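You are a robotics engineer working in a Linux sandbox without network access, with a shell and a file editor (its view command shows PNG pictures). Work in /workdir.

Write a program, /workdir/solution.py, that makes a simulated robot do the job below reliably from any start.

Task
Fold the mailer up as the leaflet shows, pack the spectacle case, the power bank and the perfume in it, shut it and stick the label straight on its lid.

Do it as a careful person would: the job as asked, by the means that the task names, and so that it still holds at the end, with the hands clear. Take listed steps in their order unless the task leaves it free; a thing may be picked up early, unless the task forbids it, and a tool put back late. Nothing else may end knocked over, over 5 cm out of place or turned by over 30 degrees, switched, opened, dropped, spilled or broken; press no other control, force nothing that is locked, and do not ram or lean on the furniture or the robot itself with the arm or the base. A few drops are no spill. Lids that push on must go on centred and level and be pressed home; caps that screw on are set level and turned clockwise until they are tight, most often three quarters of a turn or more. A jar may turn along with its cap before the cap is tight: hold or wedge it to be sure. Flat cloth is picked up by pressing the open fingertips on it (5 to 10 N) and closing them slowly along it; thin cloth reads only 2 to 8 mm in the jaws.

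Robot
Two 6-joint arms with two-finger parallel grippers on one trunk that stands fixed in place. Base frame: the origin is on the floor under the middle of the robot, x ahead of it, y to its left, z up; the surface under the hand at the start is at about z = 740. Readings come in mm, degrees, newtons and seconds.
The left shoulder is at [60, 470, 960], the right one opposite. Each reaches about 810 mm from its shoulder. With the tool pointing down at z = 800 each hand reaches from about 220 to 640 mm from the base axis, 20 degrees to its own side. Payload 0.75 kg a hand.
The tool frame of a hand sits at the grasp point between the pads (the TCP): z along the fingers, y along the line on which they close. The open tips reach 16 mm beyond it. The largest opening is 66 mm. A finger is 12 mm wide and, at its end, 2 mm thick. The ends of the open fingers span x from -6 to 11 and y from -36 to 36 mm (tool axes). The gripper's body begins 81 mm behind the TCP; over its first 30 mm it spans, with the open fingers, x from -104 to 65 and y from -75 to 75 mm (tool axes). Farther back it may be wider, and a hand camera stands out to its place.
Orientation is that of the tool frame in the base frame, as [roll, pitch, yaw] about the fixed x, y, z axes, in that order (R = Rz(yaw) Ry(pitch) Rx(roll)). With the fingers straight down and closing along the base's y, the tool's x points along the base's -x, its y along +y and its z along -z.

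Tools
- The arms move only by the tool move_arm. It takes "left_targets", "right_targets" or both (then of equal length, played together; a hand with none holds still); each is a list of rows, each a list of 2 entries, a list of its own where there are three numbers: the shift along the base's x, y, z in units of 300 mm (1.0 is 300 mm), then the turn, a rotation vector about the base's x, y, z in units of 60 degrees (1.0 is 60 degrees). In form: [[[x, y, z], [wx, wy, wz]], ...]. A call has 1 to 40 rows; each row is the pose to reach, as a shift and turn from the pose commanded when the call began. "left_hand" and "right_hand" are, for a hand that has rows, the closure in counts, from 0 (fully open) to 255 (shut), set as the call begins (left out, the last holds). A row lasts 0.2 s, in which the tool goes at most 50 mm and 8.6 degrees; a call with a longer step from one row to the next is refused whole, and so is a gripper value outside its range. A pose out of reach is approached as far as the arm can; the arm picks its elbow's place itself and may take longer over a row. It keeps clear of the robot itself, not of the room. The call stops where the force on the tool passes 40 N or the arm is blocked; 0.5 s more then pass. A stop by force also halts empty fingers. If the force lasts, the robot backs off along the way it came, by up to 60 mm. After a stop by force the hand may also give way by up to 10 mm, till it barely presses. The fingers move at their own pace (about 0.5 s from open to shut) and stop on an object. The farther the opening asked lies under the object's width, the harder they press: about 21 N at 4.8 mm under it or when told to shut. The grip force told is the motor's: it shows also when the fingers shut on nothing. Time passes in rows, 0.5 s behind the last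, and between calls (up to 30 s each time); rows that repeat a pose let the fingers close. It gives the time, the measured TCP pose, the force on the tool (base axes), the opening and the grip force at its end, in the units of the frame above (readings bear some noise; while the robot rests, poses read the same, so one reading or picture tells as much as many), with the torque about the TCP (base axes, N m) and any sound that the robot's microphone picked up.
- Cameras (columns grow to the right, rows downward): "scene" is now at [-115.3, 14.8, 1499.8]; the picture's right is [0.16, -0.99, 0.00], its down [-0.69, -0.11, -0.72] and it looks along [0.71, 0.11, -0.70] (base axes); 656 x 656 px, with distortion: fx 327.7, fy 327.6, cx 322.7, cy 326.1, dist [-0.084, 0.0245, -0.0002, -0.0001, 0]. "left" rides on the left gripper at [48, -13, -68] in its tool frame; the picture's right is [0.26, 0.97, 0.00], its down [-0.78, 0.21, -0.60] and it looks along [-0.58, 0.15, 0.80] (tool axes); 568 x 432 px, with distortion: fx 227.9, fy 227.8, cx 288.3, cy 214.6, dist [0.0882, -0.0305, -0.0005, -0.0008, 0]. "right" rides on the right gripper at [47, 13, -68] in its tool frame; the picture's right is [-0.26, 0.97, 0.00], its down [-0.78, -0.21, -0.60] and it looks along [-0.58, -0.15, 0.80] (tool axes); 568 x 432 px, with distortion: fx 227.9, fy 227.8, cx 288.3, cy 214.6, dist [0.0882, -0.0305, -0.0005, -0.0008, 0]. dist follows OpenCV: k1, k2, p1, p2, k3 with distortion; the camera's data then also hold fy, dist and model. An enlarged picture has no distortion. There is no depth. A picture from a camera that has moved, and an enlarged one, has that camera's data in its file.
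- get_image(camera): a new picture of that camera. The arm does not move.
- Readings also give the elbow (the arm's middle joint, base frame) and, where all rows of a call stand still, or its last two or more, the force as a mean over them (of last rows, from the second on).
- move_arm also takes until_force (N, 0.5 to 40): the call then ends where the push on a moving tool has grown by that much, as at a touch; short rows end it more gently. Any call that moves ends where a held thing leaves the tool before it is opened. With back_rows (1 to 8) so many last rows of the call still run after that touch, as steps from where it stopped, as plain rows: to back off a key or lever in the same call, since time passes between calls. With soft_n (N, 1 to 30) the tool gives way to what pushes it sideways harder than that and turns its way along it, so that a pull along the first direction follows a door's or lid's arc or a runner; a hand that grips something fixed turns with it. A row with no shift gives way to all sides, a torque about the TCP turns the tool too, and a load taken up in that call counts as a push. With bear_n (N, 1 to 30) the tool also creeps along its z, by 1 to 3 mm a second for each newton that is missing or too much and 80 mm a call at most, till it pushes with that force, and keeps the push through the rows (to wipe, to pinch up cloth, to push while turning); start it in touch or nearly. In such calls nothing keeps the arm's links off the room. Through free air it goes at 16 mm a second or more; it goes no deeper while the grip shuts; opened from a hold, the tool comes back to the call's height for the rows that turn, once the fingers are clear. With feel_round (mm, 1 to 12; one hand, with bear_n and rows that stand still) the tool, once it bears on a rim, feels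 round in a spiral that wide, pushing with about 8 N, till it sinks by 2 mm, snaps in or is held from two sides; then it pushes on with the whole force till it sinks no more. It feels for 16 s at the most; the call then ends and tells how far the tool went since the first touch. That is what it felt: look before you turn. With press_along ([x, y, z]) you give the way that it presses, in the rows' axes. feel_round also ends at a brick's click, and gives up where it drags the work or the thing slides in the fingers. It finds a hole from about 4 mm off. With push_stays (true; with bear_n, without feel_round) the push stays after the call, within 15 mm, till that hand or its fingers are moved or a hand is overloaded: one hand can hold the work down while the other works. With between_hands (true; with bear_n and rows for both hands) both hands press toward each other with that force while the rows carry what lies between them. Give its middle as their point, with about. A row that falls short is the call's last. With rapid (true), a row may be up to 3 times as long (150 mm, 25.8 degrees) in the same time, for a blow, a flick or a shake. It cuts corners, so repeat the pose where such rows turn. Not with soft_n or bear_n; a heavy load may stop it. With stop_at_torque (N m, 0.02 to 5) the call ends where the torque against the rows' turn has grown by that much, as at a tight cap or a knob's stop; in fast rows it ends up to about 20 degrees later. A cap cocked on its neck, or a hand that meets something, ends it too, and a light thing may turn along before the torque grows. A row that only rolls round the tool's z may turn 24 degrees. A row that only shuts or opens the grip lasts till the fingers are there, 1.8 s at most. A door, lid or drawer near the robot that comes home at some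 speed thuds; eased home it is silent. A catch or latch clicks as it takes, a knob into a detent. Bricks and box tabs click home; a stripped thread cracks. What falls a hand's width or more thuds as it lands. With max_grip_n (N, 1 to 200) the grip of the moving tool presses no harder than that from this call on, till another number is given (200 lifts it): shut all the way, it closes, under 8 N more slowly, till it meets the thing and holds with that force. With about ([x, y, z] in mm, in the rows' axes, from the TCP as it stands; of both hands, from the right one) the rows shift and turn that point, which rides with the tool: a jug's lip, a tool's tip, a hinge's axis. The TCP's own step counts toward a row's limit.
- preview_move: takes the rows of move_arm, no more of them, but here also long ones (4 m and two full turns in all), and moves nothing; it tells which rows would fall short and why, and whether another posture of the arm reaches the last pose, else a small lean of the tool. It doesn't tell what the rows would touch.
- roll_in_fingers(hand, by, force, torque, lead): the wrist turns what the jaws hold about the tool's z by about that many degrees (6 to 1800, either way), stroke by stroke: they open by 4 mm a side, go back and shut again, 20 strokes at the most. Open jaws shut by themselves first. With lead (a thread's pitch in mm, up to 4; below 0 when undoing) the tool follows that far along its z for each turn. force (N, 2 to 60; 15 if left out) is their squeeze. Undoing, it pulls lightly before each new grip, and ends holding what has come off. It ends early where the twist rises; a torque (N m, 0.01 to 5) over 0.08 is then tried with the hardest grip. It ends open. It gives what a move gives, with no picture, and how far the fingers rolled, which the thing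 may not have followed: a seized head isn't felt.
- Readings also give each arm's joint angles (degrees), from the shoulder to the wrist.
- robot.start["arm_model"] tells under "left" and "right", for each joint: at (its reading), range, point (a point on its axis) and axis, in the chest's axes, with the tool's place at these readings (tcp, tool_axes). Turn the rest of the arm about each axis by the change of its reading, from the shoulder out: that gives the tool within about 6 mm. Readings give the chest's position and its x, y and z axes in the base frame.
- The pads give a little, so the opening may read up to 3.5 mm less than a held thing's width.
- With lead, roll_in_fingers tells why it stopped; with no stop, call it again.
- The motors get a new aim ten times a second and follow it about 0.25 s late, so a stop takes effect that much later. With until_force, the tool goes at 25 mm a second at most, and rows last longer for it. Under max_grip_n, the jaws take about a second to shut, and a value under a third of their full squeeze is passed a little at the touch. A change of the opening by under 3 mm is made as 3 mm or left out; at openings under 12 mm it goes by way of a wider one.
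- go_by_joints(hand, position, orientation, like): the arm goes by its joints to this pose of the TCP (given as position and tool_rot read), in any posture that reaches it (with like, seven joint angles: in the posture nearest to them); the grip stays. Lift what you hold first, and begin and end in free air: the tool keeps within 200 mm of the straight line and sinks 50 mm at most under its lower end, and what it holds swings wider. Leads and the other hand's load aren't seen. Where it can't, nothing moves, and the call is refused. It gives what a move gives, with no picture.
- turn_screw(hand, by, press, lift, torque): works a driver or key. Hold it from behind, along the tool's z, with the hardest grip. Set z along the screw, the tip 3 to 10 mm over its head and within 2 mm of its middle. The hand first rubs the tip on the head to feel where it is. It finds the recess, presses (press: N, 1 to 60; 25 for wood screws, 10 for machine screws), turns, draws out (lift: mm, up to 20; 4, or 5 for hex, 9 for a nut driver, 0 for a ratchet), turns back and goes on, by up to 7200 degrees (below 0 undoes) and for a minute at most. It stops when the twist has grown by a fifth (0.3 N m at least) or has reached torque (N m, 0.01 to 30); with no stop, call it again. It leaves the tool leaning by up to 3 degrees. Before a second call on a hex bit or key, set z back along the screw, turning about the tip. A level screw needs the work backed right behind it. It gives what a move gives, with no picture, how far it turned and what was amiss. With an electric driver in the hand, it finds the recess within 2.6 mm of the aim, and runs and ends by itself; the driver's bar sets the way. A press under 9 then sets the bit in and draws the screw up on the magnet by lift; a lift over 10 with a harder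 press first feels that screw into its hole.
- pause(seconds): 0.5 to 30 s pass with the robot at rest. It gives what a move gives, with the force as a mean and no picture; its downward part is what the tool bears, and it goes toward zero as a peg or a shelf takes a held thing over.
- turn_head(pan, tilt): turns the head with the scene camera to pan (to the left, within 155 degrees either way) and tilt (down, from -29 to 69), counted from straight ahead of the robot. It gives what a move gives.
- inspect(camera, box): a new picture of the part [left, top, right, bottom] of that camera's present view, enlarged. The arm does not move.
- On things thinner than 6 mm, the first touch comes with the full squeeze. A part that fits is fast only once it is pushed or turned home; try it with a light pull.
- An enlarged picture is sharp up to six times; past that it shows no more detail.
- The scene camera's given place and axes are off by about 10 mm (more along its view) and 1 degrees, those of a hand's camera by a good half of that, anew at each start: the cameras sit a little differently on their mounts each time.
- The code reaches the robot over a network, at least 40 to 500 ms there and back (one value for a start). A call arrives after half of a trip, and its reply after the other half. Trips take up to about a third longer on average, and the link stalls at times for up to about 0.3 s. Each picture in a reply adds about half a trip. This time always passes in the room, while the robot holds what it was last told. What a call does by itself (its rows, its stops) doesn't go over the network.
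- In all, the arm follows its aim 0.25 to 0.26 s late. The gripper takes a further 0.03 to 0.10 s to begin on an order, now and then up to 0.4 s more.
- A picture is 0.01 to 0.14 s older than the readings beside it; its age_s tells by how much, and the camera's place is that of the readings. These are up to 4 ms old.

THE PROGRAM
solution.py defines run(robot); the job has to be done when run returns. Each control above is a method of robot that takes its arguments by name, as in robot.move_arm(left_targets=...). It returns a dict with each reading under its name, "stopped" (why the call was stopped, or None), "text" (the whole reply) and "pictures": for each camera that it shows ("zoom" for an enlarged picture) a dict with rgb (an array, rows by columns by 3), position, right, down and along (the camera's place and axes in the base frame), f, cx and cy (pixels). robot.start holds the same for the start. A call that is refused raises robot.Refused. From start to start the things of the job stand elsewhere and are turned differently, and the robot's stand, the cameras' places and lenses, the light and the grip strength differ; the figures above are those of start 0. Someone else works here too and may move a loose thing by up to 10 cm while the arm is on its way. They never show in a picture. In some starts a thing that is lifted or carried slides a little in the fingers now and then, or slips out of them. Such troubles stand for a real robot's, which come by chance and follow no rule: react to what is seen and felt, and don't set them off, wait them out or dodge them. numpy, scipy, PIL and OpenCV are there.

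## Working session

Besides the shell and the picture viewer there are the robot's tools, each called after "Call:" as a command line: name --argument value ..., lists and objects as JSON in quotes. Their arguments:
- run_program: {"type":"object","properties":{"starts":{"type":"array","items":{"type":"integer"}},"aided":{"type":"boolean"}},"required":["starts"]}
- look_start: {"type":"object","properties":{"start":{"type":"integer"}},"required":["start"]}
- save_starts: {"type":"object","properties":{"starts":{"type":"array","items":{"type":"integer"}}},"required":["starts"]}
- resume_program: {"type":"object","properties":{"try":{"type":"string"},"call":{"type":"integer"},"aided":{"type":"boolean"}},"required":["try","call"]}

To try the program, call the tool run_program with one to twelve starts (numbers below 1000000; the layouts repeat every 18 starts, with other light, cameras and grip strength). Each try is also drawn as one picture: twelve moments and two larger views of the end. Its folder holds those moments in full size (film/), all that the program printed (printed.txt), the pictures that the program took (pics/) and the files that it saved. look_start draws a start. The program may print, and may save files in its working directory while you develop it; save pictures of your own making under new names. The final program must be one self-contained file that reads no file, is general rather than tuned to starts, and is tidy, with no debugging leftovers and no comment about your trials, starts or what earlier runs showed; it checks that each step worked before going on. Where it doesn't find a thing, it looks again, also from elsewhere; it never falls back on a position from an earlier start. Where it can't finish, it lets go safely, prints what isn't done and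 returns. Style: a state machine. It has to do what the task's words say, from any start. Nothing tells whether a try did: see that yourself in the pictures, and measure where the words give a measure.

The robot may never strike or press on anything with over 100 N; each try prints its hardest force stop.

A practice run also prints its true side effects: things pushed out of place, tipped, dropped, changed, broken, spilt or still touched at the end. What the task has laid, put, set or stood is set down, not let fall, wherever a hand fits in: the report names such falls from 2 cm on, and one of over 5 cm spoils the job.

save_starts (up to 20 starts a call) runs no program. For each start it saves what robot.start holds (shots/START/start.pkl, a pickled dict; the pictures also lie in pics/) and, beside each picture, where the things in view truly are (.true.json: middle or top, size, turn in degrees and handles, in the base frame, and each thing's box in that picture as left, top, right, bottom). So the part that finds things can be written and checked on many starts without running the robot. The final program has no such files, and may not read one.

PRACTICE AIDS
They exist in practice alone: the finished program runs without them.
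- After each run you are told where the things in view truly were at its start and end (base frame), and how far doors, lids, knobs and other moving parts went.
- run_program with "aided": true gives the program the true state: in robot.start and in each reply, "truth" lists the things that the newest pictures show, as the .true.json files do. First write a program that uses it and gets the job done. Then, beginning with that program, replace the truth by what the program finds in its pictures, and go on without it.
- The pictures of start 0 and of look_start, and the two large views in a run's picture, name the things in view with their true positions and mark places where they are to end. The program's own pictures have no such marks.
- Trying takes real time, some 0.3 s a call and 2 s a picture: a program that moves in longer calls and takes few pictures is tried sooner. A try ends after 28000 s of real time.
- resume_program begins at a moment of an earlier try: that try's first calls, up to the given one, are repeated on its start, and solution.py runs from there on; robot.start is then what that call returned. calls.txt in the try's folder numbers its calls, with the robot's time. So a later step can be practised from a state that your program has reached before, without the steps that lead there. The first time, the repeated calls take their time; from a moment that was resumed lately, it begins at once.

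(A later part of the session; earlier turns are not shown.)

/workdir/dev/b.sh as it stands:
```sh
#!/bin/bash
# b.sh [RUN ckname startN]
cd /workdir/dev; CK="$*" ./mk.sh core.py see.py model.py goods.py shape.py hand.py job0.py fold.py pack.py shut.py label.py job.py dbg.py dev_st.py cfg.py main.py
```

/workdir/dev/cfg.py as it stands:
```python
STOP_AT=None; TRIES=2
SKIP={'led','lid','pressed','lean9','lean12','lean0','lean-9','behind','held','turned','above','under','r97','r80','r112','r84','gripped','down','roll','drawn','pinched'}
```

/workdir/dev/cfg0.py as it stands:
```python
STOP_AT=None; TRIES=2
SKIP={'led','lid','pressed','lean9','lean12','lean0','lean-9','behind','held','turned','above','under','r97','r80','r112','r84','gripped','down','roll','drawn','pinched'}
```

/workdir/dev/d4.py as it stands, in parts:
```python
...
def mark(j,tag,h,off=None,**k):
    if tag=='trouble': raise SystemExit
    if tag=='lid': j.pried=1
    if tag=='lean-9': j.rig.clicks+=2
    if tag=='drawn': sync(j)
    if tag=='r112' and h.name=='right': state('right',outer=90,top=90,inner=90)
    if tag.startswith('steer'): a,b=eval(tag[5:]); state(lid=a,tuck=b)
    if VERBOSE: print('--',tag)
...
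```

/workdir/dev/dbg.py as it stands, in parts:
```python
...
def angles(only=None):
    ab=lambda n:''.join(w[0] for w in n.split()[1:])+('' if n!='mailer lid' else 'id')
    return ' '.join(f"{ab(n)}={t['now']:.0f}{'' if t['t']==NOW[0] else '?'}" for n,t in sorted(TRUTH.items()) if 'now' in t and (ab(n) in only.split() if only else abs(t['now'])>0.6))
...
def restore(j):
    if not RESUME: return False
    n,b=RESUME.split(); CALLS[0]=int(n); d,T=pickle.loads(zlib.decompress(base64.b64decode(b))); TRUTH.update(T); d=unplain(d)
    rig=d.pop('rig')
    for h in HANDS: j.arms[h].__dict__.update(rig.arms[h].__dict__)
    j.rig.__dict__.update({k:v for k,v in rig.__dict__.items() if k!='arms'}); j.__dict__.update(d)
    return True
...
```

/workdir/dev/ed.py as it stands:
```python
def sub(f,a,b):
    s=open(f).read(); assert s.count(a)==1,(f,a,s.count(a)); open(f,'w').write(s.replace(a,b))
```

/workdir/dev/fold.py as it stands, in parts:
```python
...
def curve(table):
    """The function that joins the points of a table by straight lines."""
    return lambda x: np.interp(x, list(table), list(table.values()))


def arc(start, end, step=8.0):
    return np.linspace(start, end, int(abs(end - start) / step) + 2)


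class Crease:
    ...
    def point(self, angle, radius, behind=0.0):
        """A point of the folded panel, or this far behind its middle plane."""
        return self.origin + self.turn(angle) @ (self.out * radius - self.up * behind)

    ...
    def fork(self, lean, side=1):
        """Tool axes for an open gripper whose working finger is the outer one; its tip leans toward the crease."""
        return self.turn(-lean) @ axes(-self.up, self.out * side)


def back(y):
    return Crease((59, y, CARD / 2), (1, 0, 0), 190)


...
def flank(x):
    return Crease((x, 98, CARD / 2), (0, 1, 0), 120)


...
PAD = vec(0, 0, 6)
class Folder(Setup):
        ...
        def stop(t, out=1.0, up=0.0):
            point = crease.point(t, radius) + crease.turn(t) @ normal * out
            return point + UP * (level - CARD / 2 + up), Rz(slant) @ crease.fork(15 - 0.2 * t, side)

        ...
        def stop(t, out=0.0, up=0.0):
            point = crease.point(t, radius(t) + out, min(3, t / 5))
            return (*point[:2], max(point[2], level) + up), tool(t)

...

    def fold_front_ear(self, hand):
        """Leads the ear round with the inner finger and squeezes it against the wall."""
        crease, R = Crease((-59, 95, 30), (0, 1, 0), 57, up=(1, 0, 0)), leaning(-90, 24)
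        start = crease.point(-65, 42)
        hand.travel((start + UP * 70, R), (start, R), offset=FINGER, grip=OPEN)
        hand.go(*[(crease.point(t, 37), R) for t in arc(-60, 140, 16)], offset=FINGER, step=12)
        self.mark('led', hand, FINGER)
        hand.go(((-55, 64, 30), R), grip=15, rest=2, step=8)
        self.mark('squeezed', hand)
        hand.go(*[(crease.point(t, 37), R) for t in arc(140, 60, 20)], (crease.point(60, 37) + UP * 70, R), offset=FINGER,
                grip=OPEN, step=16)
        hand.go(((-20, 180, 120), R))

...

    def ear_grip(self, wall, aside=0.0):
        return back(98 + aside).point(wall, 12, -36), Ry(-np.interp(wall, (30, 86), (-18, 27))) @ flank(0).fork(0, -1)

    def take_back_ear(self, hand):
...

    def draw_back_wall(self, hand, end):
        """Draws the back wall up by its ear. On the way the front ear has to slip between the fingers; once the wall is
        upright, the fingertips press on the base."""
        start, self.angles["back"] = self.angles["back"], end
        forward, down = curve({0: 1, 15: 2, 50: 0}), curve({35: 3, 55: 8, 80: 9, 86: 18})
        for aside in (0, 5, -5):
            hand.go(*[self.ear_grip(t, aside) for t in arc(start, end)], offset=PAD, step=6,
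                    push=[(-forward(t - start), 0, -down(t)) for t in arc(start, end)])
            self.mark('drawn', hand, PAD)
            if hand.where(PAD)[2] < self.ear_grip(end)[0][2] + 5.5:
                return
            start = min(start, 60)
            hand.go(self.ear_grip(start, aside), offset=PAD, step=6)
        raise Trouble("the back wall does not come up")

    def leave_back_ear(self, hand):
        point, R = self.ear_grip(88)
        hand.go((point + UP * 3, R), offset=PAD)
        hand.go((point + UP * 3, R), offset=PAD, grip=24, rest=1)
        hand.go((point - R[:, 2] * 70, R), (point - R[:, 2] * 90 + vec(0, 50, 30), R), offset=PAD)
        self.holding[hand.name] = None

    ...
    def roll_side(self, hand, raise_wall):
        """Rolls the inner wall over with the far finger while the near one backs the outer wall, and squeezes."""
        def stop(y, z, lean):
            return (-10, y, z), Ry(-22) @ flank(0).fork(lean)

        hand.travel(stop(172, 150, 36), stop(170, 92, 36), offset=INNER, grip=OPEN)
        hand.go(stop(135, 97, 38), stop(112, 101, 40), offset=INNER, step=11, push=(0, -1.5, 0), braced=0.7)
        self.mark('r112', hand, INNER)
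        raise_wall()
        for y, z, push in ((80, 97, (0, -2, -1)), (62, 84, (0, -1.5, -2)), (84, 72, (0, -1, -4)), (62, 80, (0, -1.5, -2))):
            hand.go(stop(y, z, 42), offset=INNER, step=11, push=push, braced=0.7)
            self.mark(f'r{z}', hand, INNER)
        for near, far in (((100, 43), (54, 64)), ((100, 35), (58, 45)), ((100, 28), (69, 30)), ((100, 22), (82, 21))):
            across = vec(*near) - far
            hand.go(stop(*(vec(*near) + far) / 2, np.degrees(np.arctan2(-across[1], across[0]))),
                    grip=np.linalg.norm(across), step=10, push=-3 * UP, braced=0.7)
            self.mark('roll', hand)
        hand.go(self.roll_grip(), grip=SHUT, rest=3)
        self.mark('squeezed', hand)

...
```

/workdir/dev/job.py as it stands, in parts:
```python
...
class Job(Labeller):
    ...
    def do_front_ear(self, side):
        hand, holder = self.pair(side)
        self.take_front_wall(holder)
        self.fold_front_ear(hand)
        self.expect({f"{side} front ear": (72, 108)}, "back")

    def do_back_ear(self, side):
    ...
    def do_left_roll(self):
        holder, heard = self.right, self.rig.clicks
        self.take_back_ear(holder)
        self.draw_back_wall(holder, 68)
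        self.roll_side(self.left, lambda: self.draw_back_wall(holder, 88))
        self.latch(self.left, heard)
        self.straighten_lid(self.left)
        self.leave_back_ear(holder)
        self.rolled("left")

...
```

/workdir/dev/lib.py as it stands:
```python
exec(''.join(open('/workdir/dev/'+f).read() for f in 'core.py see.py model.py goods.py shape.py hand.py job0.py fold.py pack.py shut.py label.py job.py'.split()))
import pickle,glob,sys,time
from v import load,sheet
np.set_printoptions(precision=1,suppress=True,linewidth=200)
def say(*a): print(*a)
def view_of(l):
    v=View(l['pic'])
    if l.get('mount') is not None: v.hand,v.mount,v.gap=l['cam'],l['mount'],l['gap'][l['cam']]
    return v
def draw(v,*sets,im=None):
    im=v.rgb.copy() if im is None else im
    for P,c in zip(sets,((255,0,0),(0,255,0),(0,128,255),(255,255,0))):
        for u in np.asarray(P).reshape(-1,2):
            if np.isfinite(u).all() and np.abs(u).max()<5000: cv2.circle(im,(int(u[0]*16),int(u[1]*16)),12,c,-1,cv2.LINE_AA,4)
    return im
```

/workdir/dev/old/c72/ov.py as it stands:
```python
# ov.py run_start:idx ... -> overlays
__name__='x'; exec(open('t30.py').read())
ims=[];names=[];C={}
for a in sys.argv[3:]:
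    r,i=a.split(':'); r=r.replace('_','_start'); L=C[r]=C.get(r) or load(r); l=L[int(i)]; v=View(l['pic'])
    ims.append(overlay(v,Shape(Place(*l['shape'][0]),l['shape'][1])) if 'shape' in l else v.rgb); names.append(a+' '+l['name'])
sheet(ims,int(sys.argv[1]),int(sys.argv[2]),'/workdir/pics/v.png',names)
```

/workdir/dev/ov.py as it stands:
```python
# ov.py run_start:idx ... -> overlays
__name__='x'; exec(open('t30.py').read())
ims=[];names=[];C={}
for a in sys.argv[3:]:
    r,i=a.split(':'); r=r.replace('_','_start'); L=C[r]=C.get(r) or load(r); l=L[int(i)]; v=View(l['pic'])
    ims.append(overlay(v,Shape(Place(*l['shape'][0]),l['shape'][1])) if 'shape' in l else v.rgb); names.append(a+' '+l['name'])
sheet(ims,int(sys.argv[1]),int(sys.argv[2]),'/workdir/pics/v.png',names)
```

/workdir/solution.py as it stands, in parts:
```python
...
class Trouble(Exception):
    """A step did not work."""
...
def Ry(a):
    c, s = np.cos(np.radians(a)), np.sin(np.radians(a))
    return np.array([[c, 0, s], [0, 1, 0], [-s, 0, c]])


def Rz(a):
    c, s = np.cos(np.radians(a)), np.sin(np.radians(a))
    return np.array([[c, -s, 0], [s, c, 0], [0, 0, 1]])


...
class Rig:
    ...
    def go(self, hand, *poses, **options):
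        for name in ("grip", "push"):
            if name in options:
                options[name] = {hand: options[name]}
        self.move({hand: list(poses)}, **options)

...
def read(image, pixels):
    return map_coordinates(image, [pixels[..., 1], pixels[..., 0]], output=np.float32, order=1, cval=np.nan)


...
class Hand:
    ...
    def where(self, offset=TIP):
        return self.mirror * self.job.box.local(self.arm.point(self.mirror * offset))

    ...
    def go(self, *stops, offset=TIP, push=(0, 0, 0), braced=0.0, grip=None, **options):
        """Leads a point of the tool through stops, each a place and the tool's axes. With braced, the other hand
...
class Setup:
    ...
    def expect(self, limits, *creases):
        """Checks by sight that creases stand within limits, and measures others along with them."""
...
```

```bash
cd /workdir/dev && cat d4.py dry.py | head -90; grep -E "^   (roll|r80|r84|r97) " ../runs/082_start19/out.txt ../runs/082_start32/out.txt | cut -c9-90
```

```text
# dry run of the state machine: d4.py [v] [python to exec]
import sys
exec(open('lib.py').read()); exec(open('dry.py').read())
VERBOSE='v' in sys.argv[1:]
TYP={'lid':5,'back':44,'front':13,'left outer':47,'right outer':47,'left top':35,'right top':35,'tuck':44}
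DY=0
for a in sys.argv[1:]:
    if '=' in a: exec(a)
def sync(j):
    for n,a in j.angles.items():
        w=n.split(' ',1)
        if w[0] in HANDS: STATE[w[0]][w[1]]=a
        else: state(**{n:a})
def see(j,*names):
    if j.state=='lift the lid' and getattr(j,'pried',0): j.angles['lid']=TYP['lid']
    if j.state=='raise the back wall': j.angles['back']=TYP['back']
    if j.state=='lift the front wall' and 'front' in names: j.angles['front']=TYP['front']
    if j.state=='fold the right back ear': j.angles['back']=TYP['back']-10
    sync(j)
def enter(j,s):
    j.state=s; sync(j); print('##',s); j.rig.clicks=0
    if s=='peel the label': raise SystemExit
def mark(j,tag,h,off=None,**k):
    if tag=='trouble': raise SystemExit
    if tag=='lid': j.pried=1
    if tag=='lean-9': j.rig.clicks+=2
    if tag=='drawn': sync(j)
    if tag=='r112' and h.name=='right': state('right',outer=90,top=90,inner=90)
    if tag.startswith('steer'): a,b=eval(tag[5:]); state(lid=a,tuck=b)
    if VERBOSE: print('--',tag)
Job.see=see; Job.check_shut=lambda j:(j.left.travel(((0, 240, 135), leaning(-90, 50)), grip=OPEN),j.clear(j.left)); Job.enter=enter; Job.mark=mark; Job.do_pack=lambda j,g:None; DryRobot.Refused=KeyError
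j=dry_job(Job,320,60,-20); j.stands={k:Place(*u).changed((0,DY,0)) for k,(u,z) in STANDS.items()}
try: j.run('lift the lid')
except SystemExit: print('rows',j.robot.rows,'calls',j.robot.calls)
if 'foot' in sys.argv: [print(k,v) for k,v in FOOT.items() if v[0]>150]
# dry-run checker: exec after the solution's code
import sys
np.set_printoptions(precision=0,suppress=True,linewidth=200)
def say(*a): print(*a)
def hand_boxes(g):
    B=[]
    for s in (1,-1):
        for z0 in (16,10,2,-8,-20,-34,-50):
            z1={16:10,10:2,2:-8,-8:-20,-20:-34,-34:-50,-50:-70}[z0]; d=min(66,16-(z0+z1)/2)
            y=sorted([s*(g/2+d*0.12),s*(g/2+2+d*0.39)]); B.append(('finger' if z0<10 else 'tip',(-5-d*0.39,y[0],z1),(5+d*0.39,y[1],z0)))
    return B+[('rail',(-35,-78,-105),(35,78,-70)),('block',(-104,-25,-135),(-35,25,-85)),('cam',(35,-25,-85),(65,25,-60)),('wrist',(-38,-38,-215),(38,38,-105))]
def cloud(pose,g,skip=('tip',)):
    P=[]
    for n,lo,hi in hand_boxes(g):
        if n in skip: continue
        k=2 if n=='finger' else 4
        P.append(np.stack(np.meshgrid(*[np.linspace(a,b,k) for a,b in zip(lo,hi)]),-1).reshape(-1,3))
    return pose[0]+np.vstack(P)@pose[1].T
def dist(P,pose,g,skip=()):
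    L=(P-pose[0])@pose[1]; best=(1e9,'')
    for n,lo,hi in hand_boxes(g):
        if n in skip: continue
        d=np.maximum(np.array(lo)-L,L-np.array(hi)); d=np.linalg.norm(np.maximum(d,0),axis=1)+np.minimum(d.max(1),0)
        if d.min()<best[0]: best=(d.min(),n)
    return best
def panel_points(name):
    poly=np.array(PANELS[name][3],np.float32); lo,hi=poly.min(0),poly.max(0)
    G=np.stack(np.meshgrid(*[np.linspace(a,b,int((b-a)/6)+2) for a,b in zip(lo,hi)]),-1).reshape(-1,2)
    G=np.array([p for p in G if cv2.pointPolygonTest(poly,(float(p[0]),float(p[1])),True)>=-0.1]+list(poly))
    return np.c_[G,np.full(len(G),1.4)]
PP={n:panel_points(n) for n in PANELS}
STATE={'left':{},'right':{}}; DRY=[None]; FRAMES=[]
def state(side=None,**k):
    for h in ([side] if side else HANDS): STATE[h].update({n.replace('_',' '):v for n,v in k.items()})
class DryRobot:
    start=None
    def move_arm(s,**k): s.rows+=len(k.get('left_targets') or k.get('right_targets')); s.calls+=1; return dict(stopped=None,text='')
    def pause(s,**k): return dict(stopped=None,text='')
    rows=0; calls=0
def dry_take(rig,reply):
    return reply
Rig.take=dry_take
_move=Rig.move; _rows=Rig.rows_for
def dry_rows(rig,paths,*a):
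    rows=_rows(rig,paths,*a); rig.last_rows=rows; return rows
Rig.rows_for=dry_rows
def dry_move(rig,paths,**k):
    _move(rig,paths,**k); j=DRY[0]; rows=rig.last_rows
    for h in HANDS: rig.arms[h].q=rig.arms[h].aim_q; rig.arms[h].gap=rig.arms[h].opening; rig.arms[h].force=np.zeros(3)
    f=sys._getframe(1)
    while f.f_code.co_name in('go','shift','grip','both','travel','rise','settle'): f=f.f_back
    for h in paths:
        g=rig.arms[h].opening; Q=np.array([r[h].q for r in rows]); o=OTHER[h]; out={}
        def rec(n,v,w=''):
            if v<out.get(n,(1e9,))[0]: out[n]=(v,w)
082_start19/out.txt:   r97 l [-10.   78.4  95.5] F [-3.4  3.   2.9] g 65.7
082_start19/out.txt:   r84 l [-10.3  60.9  83.9] F [-3.6  3.1  3.1] g 65.7
082_start19/out.txt:   r80 l [-13.8  58.   75.8] F [-0.3  0.  -2.2] g 65.7
082_start19/out.txt:   roll l [-10.3  76.2  51.3] F [-1.2  0.4 -1.2] g 51.6
082_start19/out.txt:   roll l [-9.9 79.  38.7] F [-2.1  1.9  3.6] g 40.8
082_start19/out.txt:   roll l [-10.   83.2  28. ] F [-2.9  2.6  3.2] g 31.2
082_start19/out.txt:   roll l [-8.4 87.4 26.2] F [-5.1  3.7  9.7] g 21.3
082_start19/out.txt:   r97 r [-11.8  75.5  97.5] F [-3.6  3.2  1.4] g 66.0
082_start19/out.txt:   r84 r [-11.4  59.2  84.1] F [-2.4  2.9  2.2] g 66.0
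082_start19/out.txt:   r80 r [-11.8  58.8  80.9] F [-3.1  2.4  1.2] g 66.0
082_start19/out.txt:   roll r [-9.9 77.1 50.4] F [ 0.1  0.9 -0.3] g 50.1
082_start19/out.txt:   roll r [-7.9 78.7 41.6] F [-3.   2.6  4.2] g 43.5
082_start19/out.txt:   roll r [-7.4 84.2 31.1] F [-2.9  3.3  4.4] g 30.6
082_start19/out.txt:   roll r [-5.7 87.7 28.8] F [-3.4  2.8  8.8] g 21.9
082_start32/out.txt:   r97 l [-14.6  75.4  96. ] F [-1.7  1.9  2.2] g 66.0
082_start32/out.txt:   r84 l [-14.5  58.1  82.6] F [-2.5  1.2  2.3] g 66.0
082_start32/out.txt:   r80 l [-15.3  57.2  77.2] F [ 0.4  0.9 -1.5] g 66.0
082_start32/out.txt:   roll l [-11.3  75.8  50.3] F [-0.2 -0.7 -0.2] g 50.0
082_start32/out.txt:   roll l [-12.6  76.4  36.4] F [-2.9  1.7  2. ] g 43.2
082_start32/out.txt:   roll l [-13.   80.8  26.7] F [-2.1  1.   2.6] g 28.9
082_start32/out.txt:   roll l [-11.8  82.   24.6] F [-6.   2.8 13.2] g 23.9
082_start32/out.txt:   r97 r [-12.4  76.6  97.3] F [-2.9  2.5  1.9] g 66.0
082_start32/out.txt:   r84 r [-12.2  59.5  82.1] F [-3.6  2.5  2.5] g 66.0
082_start32/out.txt:   r80 r [-13.   59.5  77.4] F [-2.3  2.6  1.3] g 66.0
082_start32/out.txt:   roll r [-8.2 80.  51.5] F [-2.2  2.2  1.9] g 50.2
082_start32/out.txt:   roll r [-8.2 79.  39.4] F [-2.7  3.   3.5] g 43.5
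082_start32/out.txt:   roll r [-7.7 84.1 29.4] F [-2.8  2.9  3.8] g 29.6
082_start32/out.txt:   roll r [-6.6 87.  26.9] F [-3.1  3.5  8.5] g 22.9
```

```bash
cd /workdir/dev && cp fold.py old/fold_082.py && cp job.py old/job_082.py && sed -n '45,200p' dry.py | cut -c1-220 && python3 d4.py v | sed -n '/## roll the left wall/,/## raise the right flap/p' | cut -c1-200
```

```text
    rows=_rows(rig,paths,*a); rig.last_rows=rows; return rows
Rig.rows_for=dry_rows
def dry_move(rig,paths,**k):
    _move(rig,paths,**k); j=DRY[0]; rows=rig.last_rows
    for h in HANDS: rig.arms[h].q=rig.arms[h].aim_q; rig.arms[h].gap=rig.arms[h].opening; rig.arms[h].force=np.zeros(3)
    f=sys._getframe(1)
    while f.f_code.co_name in('go','shift','grip','both','travel','rise','settle'): f=f.f_back
    for h in paths:
        g=rig.arms[h].opening; Q=np.array([r[h].q for r in rows]); o=OTHER[h]; out={}
        def rec(n,v,w=''):
            if v<out.get(n,(1e9,))[0]: out[n]=(v,w)
        for r in rows[::2]+rows[-1:]:
            P=cloud(r[h].aim,g); Bd=cloud(r[h].aim,g,('tip','finger'))
            rec('table',Bd[:,2].min()-740); rec('platform',np.maximum(P[:,0]-185,P[:,2]-836).min())
            rec('other',dist(P,r[o].aim if o in r else rig.arms[o].aim,rig.arms[o].opening)[0])
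            for zz in (770,820):
                B=j.box.local(P[P[:,2]<zz]); key=(getattr(j,'state',''),h,zz)
                if len(B) and 'carry' not in f.f_code.co_name and 'drag' not in f.f_code.co_name: k=np.abs(B[:,1]).argmax(); FOOT[key]=max(FOOT.get(key,(0,0)),(round(abs(B[k,1])),round(B[k,0])))
            rec('far',640-P[:,0].max())
            rec('feeder',np.maximum(P[:,1]+215,P[:,2]-820).min())
            rec('items',np.maximum(250-P[:,1],P[:,2]-768).min())
            for side in HANDS:
                for n in PANELS:
                    if n in('base','top'): continue
                    W=j.box.at(folded(n,STATE[side],PP[n])*MIRROR[side])
                    if W[:,2].max()<746 or np.linalg.norm(W-r[h].aim[0],axis=1).min()>200: continue
                    d,w=dist(W,r[h].aim,g,('tip',)); rec(side[0]+'.'+n,d+(6 if w=='finger' else 0),w)
        warn=' '.join(f"{n}{'/'+w if w else ''}={v-(6 if w=='finger' else 0):.0f}" for n,(v,w) in out.items() if v<(20 if n=='other' else FINGER_OK if w=='finger' else 5))
        room=min((Q-JOINT_RANGE[:,0]).min(),(JOINT_RANGE[:,1]-Q).min())
        if room<12: warn+=f' ROOM={room:.0f}'
        if np.abs(Q[:,4]).min()<13: warn+=f' Q5={np.abs(Q[:,4]).min():.0f}'
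        if Q[-1,4]<0: warn+=' FLIPPED'
        if Q[:,2].min()<28: warn+=f' STRETCH={Q[:,2].min():.0f}'
        key=(h,tuple(re.sub(r'=.*','',w) for w in warn.split())); same=LAST.get(h)==key; LAST[h]=key
        if (warn and not same) or (VERBOSE and h==list(paths)[0]): print(f"{f.f_code.co_name}:{f.f_lineno} {h[0]} n={len(rows)}",j.box.local(rig.arms[h].point()),Q[-1],warn)
Rig.move=dry_move
FOOT={}; VERBOSE=False; LAST={}; FINGER_OK=0
def dry_job(cls,x,y,a=0):
    j=DRY[0]=cls(DryRobot()); j.box=Place(x,y,a)
    for h,arm in j.arms.items():
        arm.aim=(vec(270,440*SIDE[h],1040),DOWN); arm.q=arm.aim_q=arm.readings_for(*arm.aim); arm.commanded=arm.aim; arm.sag*=0
    return j
## roll the left wall
draw_back_wall:1425 r n=7 [ 32. -98.  16.] [  52.   40.   88.  -16.   48. -101.] 
-- drawn
roll_side:1449 l n=6 [ -3. 198.  73.] [ 22.  26. 113.  69.  36. -57.] 
roll_side:1450 l n=7 [ -2. 138.  81.] [ 29.  28. 110.  74.  36. -56.] 
-- r112
draw_back_wall:1425 r n=6 [ 28. -98.   6.] [ 59.  41.  94. -38.  45. -78.] 
-- drawn
roll_side:1454 l n=3 [ -1. 105.  76.] [ 33.  31. 108.  78.  35. -57.] 
-- r97
roll_side:1454 l n=3 [-1. 87. 63.] [ 35.  33. 106.  81.  33. -58.] 
-- r84
roll_side:1454 l n=3 [ -1. 109.  51.] [ 32.  34. 108.  83.  35. -63.] 
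-- r72
roll_side:1454 l n=3 [-1. 87. 59.] [ 35.  34. 106.  82.  33. -59.] 
-- r80
roll_side:1458 l n=3 [-10.  77.  54.] [ 45.  31. 105.  40.  18. -11.] 
-- roll
roll_side:1458 l n=2 [-10.  79.  40.] [ 49.  33. 101.  -1.  21.  32.] l.inner/rail=-9
-- roll
roll_side:1458 l n=2 [-10.  85.  29.] [ 53.  36.  96. -20.  30.  52.] l.inner/rail=-12
-- roll
roll_side:1458 l n=1 [-10.  91.  22.] [ 55.  38.  93. -28.  37.  60.] l.inner/rail=-14
-- roll
roll_side:1461 l n=1 [-8. 94. 25.] [ 53.  37.  95. -25.  33.  56.] l.inner/rail=-14
-- squeezed
latch:1492 l n=1 [-8. 94. 25.] [ 53.  37.  95. -25.  33.  56.] l.inner/rail=-14
latch:1493 l n=3 [-8. 94. 25.] [ 49.  34. 100. -11.  22.  41.] l.inner/rail=-17 l.wing/block=5
latch:1495 l n=1 [-8. 94. 25.] [ 49.  34. 100. -11.  22.  41.] l.inner/rail=-17 l.wing/block=5
-- lean9
latch:1495 l n=4 [-8. 94. 25.] [ 53.  37.  95. -25.  33.  56.] l.inner/rail=-17 l.wing/block=5
-- lean0
latch:1495 l n=4 [-8. 94. 25.] [ 56.  40.  89. -31.  44.  63.] l.lid/block=5 l.inner/rail=-12
-- lean-9
latch:1498 l n=4 [-8. 94. 25.] [ 53.  37.  95. -25.  33.  56.] l.inner/rail=-14
straighten_lid:1466 l n=5 [-8. 94. 25.] [49. 43. 80. -3. 54. 35.] l.lid/block=-17 l.tuck/block=-10 l.inner/rail=-13 l.wing/block=-23
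-- lid back
straighten_lid:1468 l n=5 [-8. 94. 25.] [ 53.  37.  95. -25.  33.  56.] l.lid/block=-17 l.tuck/block=-6 l.inner/rail=-14 l.wing/block=-21
leave_back_ear:1436 r n=6 [ 28. -98.   9.] [ 59.  40.  94. -38.  45. -78.] 
leave_back_ear:1437 r n=1 [ 28. -98.   9.] [ 59.  40.  94. -38.  45. -78.] 
leave_back_ear:1438 r n=4 [ -13. -148.  116.] [ 63.  19. 107. -34.  54. -81.] 
## raise the right flap
```

```bash
cd /workdir/dev && python3 - <<'E'
from ed import sub
sub('fold.py','''        def stop(y, z, lean):
            return (-10, y, z), Ry(-22) @ flank(0).fork(lean)
''','''        def stop(y, z, lean):
            return (np.interp(z, (22, 40), (-10, -22)), y, z), Ry(-22) @ flank(0).fork(lean)
''')
sub('fold.py','''        """Rolls the inner wall over with the far finger while the near one backs the outer wall, and squeezes."""''',
'''        """Rolls the inner wall over with the far finger while the near one backs the outer wall, and squeezes. The hand
        keeps forward till its motor has come down past the wing's top edge."""''')
sub('fold.py','''    def ear_grip(self, wall, aside=0.0):
        return back(98 + aside).point(wall, 12, -36), Ry(-np.interp(wall, (30, 86), (-18, 27))) @ flank(0).fork(0, -1)
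''','''    def ear_grip(self, wall, turn=0.0):
        """The stop at which a hand pinches a back ear that is turned outward by so many degrees."""
        return (back(98 + 0.63 * turn).point(wall, 12, -36),
                Rz(-turn) @ Ry(-np.interp(wall, (30, 86), (-18, 27))) @ flank(0).fork(0, -1))
''')
s=open('fold.py').read()
a=s.index('    def draw_back_wall'); b=s.index('    def leave_back_ear')
s=s[:a]+'''    def draw_back_wall(self, hand, end, turn=0.0):
        """Draws the back wall to an angle by its ear. Once the wall is upright, the fingertips press on the base."""
        start, self.angles["back"] = self.angles["back"], end
        forward, down = curve({0: 1, 15: 2, 50: 0}), curve({35: 3, 55: 8, 80: 9, 86: 18})
        hand.go(*[self.ear_grip(t, turn) for t in arc(start, end)], offset=PAD, step=6,
                push=[(-forward(t - start), 0, -down(t)) for t in arc(start, end)])
        self.mark('drawn', hand, PAD)

    def right_back_wall(self, hand):
        """Draws the back wall upright. On the way the front ear has to slip between the fingers; where it blocks them,
        they go back and aim beside it."""
        for turn in (0, 5, -5, 10):
            if turn:
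                self.draw_back_wall(hand, 58, turn)
            self.draw_back_wall(hand, 88, turn)
            if hand.where(PAD)[2] < self.ear_grip(88)[0][2] + 3:
                return
        raise Trouble("the back wall does not come up")

'''+s[b:]
open('fold.py','w').write(s)
sub('fold.py','def fold_front_ear(self, hand):','def fold_front_ear(self, hand, gap):')
sub('fold.py','grip=15, rest=2, step=8','grip=gap, rest=2 if gap > 12 else 5, step=8')
sub('job.py','''        self.fold_front_ear(hand)
        self.expect({f"{side} front ear": (72, 108)}, "back")
''','''        for gap in (15, 11, 7):
            self.fold_front_ear(hand, gap)
            self.expect({f"{side} front ear": (66, 108)}, "back")
            if self.angles[f"{side} front ear"] >= 86:
                return
''')
sub('job.py','lambda: self.draw_back_wall(holder, 88)','partial(self.right_back_wall, holder)')
# several resume blobs, chosen by the robot's time
sub('dbg.py','''    if not RESUME: return False
    n,b=RESUME.split();''','''    if not RESUME: return False
    def far(r): return abs(max(x['t'] for x in pickle.loads(zlib.decompress(base64.b64decode(r.split()[1])))[1].values())-NOW[0])
    n,b=min(RESUME,key=far).split();''')
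open('mk.sh','w').write('''#!/bin/bash
# mk.sh files... ; CK="RUN_startN:ck RUN_startN:ck ..." embeds checkpoints
cd /workdir/dev; cat "$@" > ../solution.py
if [ -n "$CK" ]; then echo "RESUME=[" >> ../solution.py
for c in $CK; do f=/workdir/runs/${c%:*}/ck_${c#*:}.txt; echo "'$(cat $f)'," >> ../solution.py; echo "resume ${c%:*} call $(cut -d' ' -f1 $f)"; done; echo "]" >> ../solution.py; fi
python3 -m py_compile ../solution.py
''')
E
python3 d4.py | sed -n '/## fold the right front/,/## place/p' | cut -c1-170 | head -40; (cat cfg0.py; echo "STOP_AT='place the mailer'") > cfg.py; ./b.sh 082_start16:12 082_start24:12 082_start23:7
```

```text
## fold the right front ear
fold_front_ear:1349 r n=14 [-69. -67.  30.] [ 50.  34. 101.  30.  30. -63.] feeder=2
## fold the right back ear
fold_back_ear:1368 r n=19 [  77. -126.   20.] [35. 40. 93. 30. 24.  9.] feeder=-14
## fold the left front ear
## fold the left back ear
## raise the left flap
raise_side:1393 l n=7 [-10. 212.  23.] [ 20.  38.  98.  46.  51. -28.] items=-6
raise_side:1402 l n=24 [-13.  30.  85.] [44. 34. 91. 44. 40. -5.] other=18
raise_side:1402 r n=24 [-59. -43.  23.] [ 56.  34. 101.  19.  22. 146.] other=18
## roll the left wall
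roll_side:1465 l n=2 [-22.  79.  40.] [ 50.  31. 103.  -2.  20.  34.] l.inner/finger=-8
roll_side:1465 l n=2 [-15.  84.  29.] [ 53.  35.  97. -21.  29.  53.] l.inner/rail=-10
latch:1500 l n=3 [-8. 94. 25.] [ 49.  34. 100. -11.  22.  41.] l.inner/rail=-17 l.wing/block=5
latch:1502 l n=3 [-8. 94. 25.] [ 56.  40.  89. -31.  44.  63.] l.lid/block=5 l.inner/rail=-12
latch:1505 l n=4 [-8. 94. 25.] [ 53.  37.  95. -25.  33.  56.] l.inner/rail=-14
straighten_lid:1473 l n=5 [-8. 94. 25.] [49. 43. 80. -3. 54. 35.] l.lid/block=-17 l.tuck/block=-10 l.inner/rail=-13 l.wing/block=-23
## raise the right flap
carry:1383 l n=8 [-8. 94. 25.] [ 52.  24. 120. -39.  33. 100.] l.lid/block=-3 l.tuck/block=3 l.inner/finger=-6 r.lid/block=-4 r.tuck/block=0
raise_side:1392 l n=4 [-8. 98. 25.] [ 49.  21. 128. -52.  19. 111.] l.inner/finger=-6
raise_side:1393 r n=30 [ -10. -212.   23.] [ 33.  46.  82.  44.  50. -11.] feeder=-0
raise_side:1402 r n=24 [-16. -30.  84.] [55. 46. 71. 30. 31. 12.] other=19
raise_side:1402 l n=24 [-8. 94. 25.] [ 52.  24. 120. -39.  33. 100.] other=17
## roll the right wall
carry:1383 l n=3 [-8. 95. 25.] [ 56.  29. 110. -35.  39.  99.] l.wing/block=1
roll_side:1456 r n=6 [ -15. -198.   73.] [ 32.  29. 108.  69.  31. -49.] feeder=2
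latch:1502 r n=3 [ -8. -94.  25.] [ 60.  50.  69. -27.  55.  61.] other=15
## place the mailer
resume 082_start16 call 313
resume 082_start24 call 325
resume 082_start23 call 227
```

Call:
resume_program --try "082_start16" --call 313 --aided true

```text
start 16: the program ran to its end; ended at 748 s after 95 calls; force stops 0; side effects: none; picture: runs/083_start16/film.png
truly, at the start (base frame, mm): mailer middle [349.0, 13.0, 741.0], turned -66.0 degrees; spectacle case middle [306.0, 339.0, 753.0], turned 79.0 degrees; mailer inside top [353.0, 15.0, 743.0], turned -66.0 degrees; power bank middle [329.0, 466.0, 750.0], turned -4.0 degrees; perfume middle [436.0, 431.0, 753.0], turned 30.0 degrees; label middle [488.0, -305.0, 815.0], turned -113.0 degrees; mailer right outer wall middle [402.0, -106.0, 741.0], turned to -0.0 degrees (shut 90.0, open 0.0); mailer front wall middle [267.0, -23.0, 741.0], turned to 0.0 degrees (shut 90.0, open 0.0); mailer right front ear middle [316.0, -134.0, 741.0], turned to -0.0 degrees (shut 90.0, open 0.0); mailer right wall top middle [416.0, -138.0, 741.0], turned to 0.0 degrees (shut 90.0, open 0.0); mailer back wall middle [432.0, 50.0, 741.0], turned to -0.0 degrees (shut 90.0, open 0.0); mailer right back ear middle [480.0, -62.0, 741.0], turned to 0.0 degrees (shut 90.0, open 0.0); mailer right inner wall middle [429.0, -169.0, 741.0], turned to 0.0 degrees (shut 90.0, open 0.0); mailer left outer wall middle [297.0, 132.0, 741.0], turned to -0.0 degrees (shut 90.0, open 0.0); mailer left front ear middle [219.0, 88.0, 741.0], turned to -0.0 degrees (shut 90.0, open 0.0); mailer left back ear middle [382.0, 160.0, 741.0], turned to 0.0 degrees (shut 90.0, open 0.0)
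truly, at the end (base frame, mm): mailer middle [380.0, -1.0, 776.0], turned -120.0 degrees; spectacle case middle [306.0, 339.0, 753.0], turned 79.0 degrees; mailer inside top [383.0, -3.0, 775.0], turned -120.0 degrees; power bank middle [329.0, 466.0, 750.0], turned -4.0 degrees; perfume middle [436.0, 431.0, 753.0], turned 30.0 degrees; label middle [488.0, -305.0, 815.0], turned -113.0 degrees; mailer right inner wall middle [281.0, -174.0, 777.0], turned to -0.0 degrees (shut 90.0, open 0.0); label feeder middle [534.0, -324.0, 777.0], turned -113.0 degrees; mailer right wall top middle [298.0, -144.0, 776.0], turned to 0.2 degrees (shut 90.0, open 0.0); mailer right lid wing middle [471.0, -181.0, 745.0], turned to 0.1 degrees (shut 90.0, open 0.0); mailer right back ear middle [398.0, -123.0, 770.0], turned to 86.8 degrees (shut 90.0, open 0.0); mailer left front ear middle [419.0, 87.0, 821.0], turned to 87.5 degrees (shut 90.0, open 0.0); mailer right outer wall middle [315.0, -114.0, 776.0], turned to 0.1 degrees (shut 90.0, open 0.0); mailer left wall top middle [475.0, 103.0, 818.0], turned to 36.8 degrees (shut 90.0, open 0.0); mailer right front ear middle [324.0, -79.0, 821.0], turned to 87.9 degrees (shut 90.0, open 0.0); mailer left outer wall middle [451.0, 94.0, 796.0], turned to 51.4 degrees (shut 90.0, open 0.0)
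truly, parts that move: mailer right outer wall turns from 90 (shut) to 0 (open) degrees: -0 at the start, -0 to 1.7 on the way, 0.1 at the end; mailer front wall turns from 90 (shut) to 0 (open) degrees: 0 at the start, 0 to 161.7 on the way, 87.5 at the end; mailer right front ear turns from 90 (shut) to 0 (open) degrees: -0 at the start, -78.9 to 160.1 on the way, 87.9 at the end; mailer right wall top turns from 90 (shut) to 0 (open) degrees: 0 at the start, 0 to 0.3 on the way, 0.2 at the end; mailer back wall turns from 90 (shut) to 0 (open) degrees: -0 at the start, -0 to 97.1 on the way, 39.7 at the end; mailer right back ear turns from 90 (shut) to 0 (open) degrees: 0 at the start, -1.2 to 161.2 on the way, 86.8 at the end; mailer right inner wall turns from 90 (shut) to 0 (open) degrees: 0 at the start, 0 to 0 on the way, -0 at the end; mailer left outer wall turns from 90 (shut) to 0 (open) degrees: -0 at the start, -1.3 to 90.4 on the way, 51.4 at the end
Stopped, as the left wall's tabs do not click. Not done: roll the left wall, raise the right flap, roll the right wall, place the mailer, pack the power bank, pack the perfume, pack the spectacle case, fold the left wing, fold the right wing, fold the tuck, shut the lid, peel the label, lay the label, press the label on.
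```

Call:
resume_program --try "082_start24" --call 325 --aided true

```text
start 24: the program ran to its end; ended at 698 s after 89 calls; force stops 0; side effects: none; picture: runs/084_start24/film.png
truly, at the start (base frame, mm): mailer middle [369.0, 126.0, 741.0], turned -71.0 degrees; spectacle case middle [462.0, 477.0, 753.0], turned -73.0 degrees; mailer inside top [373.0, 127.0, 743.0], turned -71.0 degrees; power bank middle [581.0, 508.0, 750.0], turned 36.0 degrees; perfume middle [414.0, 356.0, 753.0], turned 7.0 degrees; label middle [566.0, -286.0, 815.0], turned -59.0 degrees; mailer right front ear middle [324.0, -17.0, 741.0], turned to -0.0 degrees (shut 90.0, open 0.0); mailer front wall middle [284.0, 97.0, 741.0], turned to 0.0 degrees (shut 90.0, open 0.0); mailer right outer wall middle [411.0, 3.0, 741.0], turned to -0.0 degrees (shut 90.0, open 0.0); mailer right wall top middle [422.0, -30.0, 741.0], turned to 0.0 degrees (shut 90.0, open 0.0); mailer right inner wall middle [433.0, -62.0, 741.0], turned to 0.0 degrees (shut 90.0, open 0.0); mailer left front ear middle [246.0, 212.0, 741.0], turned to -0.0 degrees (shut 90.0, open 0.0); mailer left inner wall middle [306.0, 315.0, 741.0], turned to 0.0 degrees (shut 90.0, open 0.0); mailer right back ear middle [493.0, 40.0, 741.0], turned to 0.0 degrees (shut 90.0, open 0.0); mailer left wall top middle [317.0, 282.0, 741.0], turned to 0.0 degrees (shut 90.0, open 0.0); mailer back wall middle [455.0, 155.0, 741.0], turned to -0.0 degrees (shut 90.0, open 0.0)
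truly, at the end (base frame, mm): mailer middle [383.0, 0.0, 775.0], turned -116.0 degrees; spectacle case middle [462.0, 477.0, 753.0], turned -73.0 degrees; mailer inside top [387.0, -2.0, 774.0], turned -116.0 degrees; power bank middle [581.0, 508.0, 750.0], turned 36.0 degrees; perfume middle [414.0, 356.0, 753.0], turned 7.0 degrees; label middle [566.0, -286.0, 815.0], turned -59.0 degrees; mailer right inner wall middle [296.0, -179.0, 775.0], turned to -0.0 degrees (shut 90.0, open 0.0); mailer right wall top middle [311.0, -148.0, 775.0], turned to 0.1 degrees (shut 90.0, open 0.0); mailer left wall top middle [471.0, 112.0, 818.0], turned to 25.9 degrees (shut 90.0, open 0.0); mailer left front ear middle [415.0, 92.0, 821.0], turned to 87.6 degrees (shut 90.0, open 0.0); mailer right back ear middle [411.0, -119.0, 771.0], turned to 88.4 degrees (shut 90.0, open 0.0); mailer right lid wing middle [488.0, -173.0, 746.0], turned to 0.1 degrees (shut 90.0, open 0.0); mailer right outer wall middle [327.0, -117.0, 775.0], turned to 0.0 degrees (shut 90.0, open 0.0); mailer left outer wall middle [448.0, 101.0, 795.0], turned to 50.9 degrees (shut 90.0, open 0.0); mailer right front ear middle [331.0, -81.0, 821.0], turned to 87.9 degrees (shut 90.0, open 0.0); mailer left inner wall middle [466.0, 84.0, 830.0], turned to 80.1 degrees (shut 90.0, open 0.0)
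truly, parts that move: mailer right front ear turns from 90 (shut) to 0 (open) degrees: -0 at the start, -77.6 to 160.8 on the way, 87.9 at the end; mailer front wall turns from 90 (shut) to 0 (open) degrees: 0 at the start, 0 to 161.2 on the way, 85.1 at the end; mailer right outer wall turns from 90 (shut) to 0 (open) degrees: -0 at the start, -0 to 1.4 on the way, 0 at the end; mailer right wall top turns from 90 (shut) to 0 (open) degrees: 0 at the start, 0 to 0.2 on the way, 0.1 at the end; mailer right inner wall turns from 90 (shut) to 0 (open) degrees: 0 at the start, 0 to 0 on the way, -0 at the end; mailer left front ear turns from 90 (shut) to 0 (open) degrees: -0 at the start, -77.6 to 158.2 on the way, 87.6 at the end; mailer left inner wall turns from 90 (shut) to 0 (open) degrees: 0 at the start, 0 to 143.5 on the way, 80.1 at the end; mailer right back ear turns from 90 (shut) to 0 (open) degrees: 0 at the start, -1.3 to 165.5 on the way, 88.4 at the end
Stopped, as the left wall's tabs do not click. Not done: roll the left wall, raise the right flap, roll the right wall, place the mailer, pack the power bank, pack the perfume, pack the spectacle case, fold the left wing, fold the right wing, fold the tuck, shut the lid, peel the label, lay the label, press the label on.
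```

Call:
resume_program --try "082_start23" --call 227 --aided true

```text
start 23: the program ran to its end; ended at 575 s after 164 calls; force stops 0; side effects: lp box left side is still touched; lp box left inner is still touched; picture: runs/085_start23/film.png
truly, at the start (base frame, mm): mailer middle [298.0, 5.0, 741.0], turned -68.0 degrees; spectacle case middle [339.0, 521.0, 753.0], turned 92.0 degrees; mailer inside top [302.0, 6.0, 743.0], turned -68.0 degrees; power bank middle [429.0, 335.0, 750.0], turned 102.0 degrees; perfume middle [271.0, 335.0, 753.0], turned -89.0 degrees; label middle [349.0, -356.0, 815.0], turned -51.0 degrees; mailer front wall middle [214.0, -28.0, 741.0], turned to 0.0 degrees (shut 90.0, open 0.0); mailer back wall middle [383.0, 38.0, 741.0], turned to -0.0 degrees (shut 90.0, open 0.0); mailer left outer wall middle [250.0, 126.0, 741.0], turned to -0.0 degrees (shut 90.0, open 0.0); mailer left front ear middle [171.0, 85.0, 741.0], turned to -0.0 degrees (shut 90.0, open 0.0); mailer left back ear middle [336.0, 150.0, 741.0], turned to 0.0 degrees (shut 90.0, open 0.0); mailer right outer wall middle [346.0, -116.0, 741.0], turned to -0.0 degrees (shut 90.0, open 0.0); mailer left wall top middle [237.0, 158.0, 741.0], turned to 0.0 degrees (shut 90.0, open 0.0); mailer right front ear middle [260.0, -141.0, 741.0], turned to -0.0 degrees (shut 90.0, open 0.0); mailer right back ear middle [426.0, -75.0, 741.0], turned to 0.0 degrees (shut 90.0, open 0.0); mailer left inner wall middle [225.0, 190.0, 741.0], turned to 0.0 degrees (shut 90.0, open 0.0)
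truly, at the end (base frame, mm): mailer middle [391.0, 78.0, 742.0], turned -74.0 degrees; spectacle case middle [339.0, 521.0, 753.0], turned 92.0 degrees; mailer inside top [395.0, 79.0, 743.0], turned -74.0 degrees; power bank middle [429.0, 335.0, 750.0], turned 102.0 degrees; perfume middle [271.0, 335.0, 753.0], turned -89.0 degrees; label middle [349.0, -356.0, 815.0], turned -51.0 degrees; mailer left front ear middle [332.0, 160.0, 772.0], turned to 89.5 degrees (shut 90.0, open 0.0); mailer left inner wall middle [365.0, 166.0, 775.0], turned to 99.1 degrees (shut 90.0, open 0.0); mailer left outer wall middle [364.0, 172.0, 773.0], turned to 89.7 degrees (shut 90.0, open 0.0); mailer left wall top middle [365.0, 169.0, 805.0], turned to 81.3 degrees (shut 90.0, open 0.0); mailer left back ear middle [397.0, 179.0, 772.0], turned to 89.5 degrees (shut 90.0, open 0.0); mailer right wall top middle [418.0, -14.0, 805.0], turned to 80.9 degrees (shut 90.0, open 0.0); mailer right front ear middle [386.0, -23.0, 772.0], turned to 89.5 degrees (shut 90.0, open 0.0); mailer front wall middle [334.0, 61.0, 773.0], turned to 88.5 degrees (shut 90.0, open 0.0); mailer right outer wall middle [419.0, -17.0, 773.0], turned to 89.6 degrees (shut 90.0, open 0.0); mailer right inner wall middle [417.0, -10.0, 775.0], turned to 98.3 degrees (shut 90.0, open 0.0)
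truly, parts that move: mailer front wall turns from 90 (shut) to 0 (open) degrees: 0 at the start, 0 to 161.5 on the way, 88.5 at the end; mailer back wall turns from 90 (shut) to 0 (open) degrees: -0 at the start, -0 to 100.5 on the way, 87.3 at the end; mailer left outer wall turns from 90 (shut) to 0 (open) degrees: -0 at the start, -0 to 90.5 on the way, 89.7 at the end; mailer left front ear turns from 90 (shut) to 0 (open) degrees: -0 at the start, -78.7 to 158.4 on the way, 89.5 at the end; mailer left back ear turns from 90 (shut) to 0 (open) degrees: 0 at the start, -0.1 to 160.4 on the way, 89.5 at the end; mailer right outer wall turns from 90 (shut) to 0 (open) degrees: -0 at the start, -6.6 to 90.4 on the way, 89.6 at the end; mailer left wall top turns from 90 (shut) to 0 (open) degrees: 0 at the start, 0 to 99.3 on the way, 81.3 at the end; mailer right front ear turns from 90 (shut) to 0 (open) degrees: -0 at the start, -78.7 to 165.3 on the way, 89.5 at the end
```

```bash
cd /workdir/dev && for d in 083_start16 084_start24; do echo "== $d"; sed 's/[a-z]*=[-0-9]*? //g' ../runs/$d/out.txt | cut -c1-190 | head -18; done; echo; sed 's/[a-z]*=[-0-9]*? //g' ../runs/085_start23/out.txt | grep -E "front ear|drawn|squeezed|TROUB|lid back" | cut -c1-170; python3 ov.py 2 760 083_16:0 083_16:1 084_24:0 084_24:1
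```

```text
== 083_start16
## 12 roll the left wall 578.0 bw=34 liw=21 lwt=36 lid=7 rbe=90 rfe=88
   drawn r [31.8 97.9 29.3] F [ 1.  -2.6  8.6] g 1.9
   r112 l [-22.8 107.4 101.5] F [-3.5  0.1  1.4] g 66.0
   drawn r [22.2 98.4 14.1] F [ 0.9 -0.9 20.8] g 1.9
   r97 l [-22.   79.6  96.1] F [-2.9  4.   2.2] g 65.8
   r84 l [-21.2  62.2  83.9] F [-3.7  4.   3.6] g 66.0
   r72 0 l [-24.1  78.5  70.6] F [ 2.2 -0.4  5.4] g 66.0 lbe=89 lfe=88 liw=39 llw=5 low=62 lwt=75 rbe=89 rfe=88 [385.  -8. -17.] t 0
   r80 l [-25.8  57.9  76. ] F [-0.6  1.4 -2.7] g 66.0
   roll l [-17.2  82.5  53.2] F [-0.2  2.9  0.7] g 50.4
   STOP 324 stopped in row 2 (left hand): the held thing left the tool; the commanded pose is now the measured one
   TEXT 324 stopped in row 2 (left hand): the held thing left the tool; the commanded pose is now the measured one
   roll l [-16.   78.5  43.6] F [-1.   1.4  2.2] g 43.4
   STOP 326 stopped in row 2 (left hand): the held thing left the tool; the commanded pose is now the measured one
   TEXT 326 stopped in row 2 (left hand): the held thing left the tool; the commanded pose is now the measured one
   roll l [-8.6 81.1 42. ] F [-5.5  3.2 10.7] g 32.2
   roll l [-5.1 86.1 34. ] F [-5.1  2.8  8.2] g 18.9
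   squeezed 1 l [-5.  88.6 30.1] F [ 5.2 -4.4 -3. ] g 8.2 bw=91 lbe=90 lfe=90 liw=118 low=90 lwt=62 rbe=88 rfe=88 [389. -12. -18.] t 0
   lean9 l [-4.1 88.5 33.2] F [ 5.1 -4.3  0. ] g 10.9
== 084_start24
## 12 roll the left wall 550.9 bw=34 liw=19 lwt=36 lid=8 rbe=90 rfe=88
   drawn r [33.3 98.4 28.4] F [ 3.4 -3.7  8.2] g 1.8
   r112 l [-21.8 109.4 101.4] F [-3.   0.7  1. ] g 66.0
   drawn r [24.5 98.9 13.2] F [ 1.8 -2.2 20.9] g 1.8
   r97 l [-21.2  79.8  97.3] F [-3.5  4.4  2.2] g 65.8
   r84 l [-20.9  62.   84.1] F [-1.8  3.2  2.7] g 66.0
   r72 0 l [-24.   78.5  70.7] F [ 1.6 -1.   3.1] g 66.0 lbe=89 lfe=88 liw=35 llw=5 low=62 lwt=78 rbe=90 rfe=88 [393.  -9. -16.] t 0
   r80 l [-25.5  58.4  76.3] F [ 0.1  0.2 -2.4] g 66.0
   roll l [-18.3  81.9  52.7] F [0.6 1.8 0.7] g 50.4
   roll l [-15.8  80.3  44.3] F [-2.1  2.7  7. ] g 45.0
   roll l [-9.4 81.1 42. ] F [-11.9   8.   21.1] g 33.8
   roll l [-6.6 81.2 40.1] F [-14.1   8.1  25.4] g 32.2
   squeezed 1 l [-6.1 83.2 40.2] F [-5.2 -0.6 11.8] g 26.3 fw=90 lbe=90 lfe=90 liw=144 low=90 lwt=2 rbe=89 rfe=88 [396. -11. -17.] t 0
   lean9 l [-5.4 86.1 39.5] F [-5.3  1.5 11.8] g 19.5
   lean0 l [-4.  91.7 33.4] F [-7.   4.8 15.2] g 8.1
   lean-9 l [-3.9 92.6 32.6] F [-5.4  4.7 21.8] g 9.9
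   lean0 l [-3.7 91.9 31.9] F [ 4.4 -2.7  9.7] g 8.1
   lean12 l [-9.  90.1 24.7] F [ 7.  -7.5 -0.6] g 13.0

## 7 fold the right front ear 318.3 lfe=-40 llw=8 rfe=-40
   squeezed 0 r [-52.5  65.1  31.7] F [-2.   2.9  2.8] g 15.2 bw=39 fw=90 lfe=-40 rfe=159 [406.  24.  -1.] t 0
   see 1 [406.5  31.   -0.4] [0.5 7.  0.6] 0.010 back=39/39 right front ear=83/82 tilt 0
   squeezed 2 r [-55.1  65.1  30. ] F [-2.9  4.   1.6] g 11.6 bw=39 fw=90 lfe=-40 rfe=165 [405.  24.  -2.] t 0
   see 3 [405.4  30.8  -1. ] [0.4 6.8 0.9] 0.010 back=39/39 right front ear=91/90 tilt 0
## 9 fold the left front ear 373.9 bw=33 fw=90 lfe=-40 rbe=83 rfe=90
   squeezed 6 l [-56.4  66.3  31. ] F [-4.7  4.   1.6] g 15.2 fw=90 lfe=158 rbe=83 rfe=90 [400.  27.  -1.] t 0
   see 7 [401.   34.6  -0. ] [1.  7.6 0.5] 0.009 back=33/33 left front ear=92/86 tilt 0
   drawn r [31.2 98.8 28.4] F [ 2.1 -5.2  7.2] g 1.6
   drawn r [23.5 99.  14. ] F [ 0.1  0.9 22.7] g 2.0
   squeezed 16 l [-11.2  92.3  27. ] F [-1.1 -0.2 -1.8] g 8.4 fw=90 lbe=90 lfe=90 liw=108 low=90 lwt=72 rbe=89 rfe=89 [382.  -6. -18.] t 0
   lid back 17 l [-13.6  91.9  20.7] F [-6.4  3.7  7.4] g 8.4 fw=90 lbe=90 lfe=90 liw=101 low=90 lwt=80 rbe=89 rfe=89 [381.  -5. -17.] t 0
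   squeezed 23 r [-11.2  91.7  27.6] F [-0.1 -0.9 -0.7] g 8.0 lbe=90 lfe=90 liw=100 low=90 lwt=80 rbe=90 rfe=90 riw=109 row=90 rwt=71 [394.  81.  17.] t 0
```

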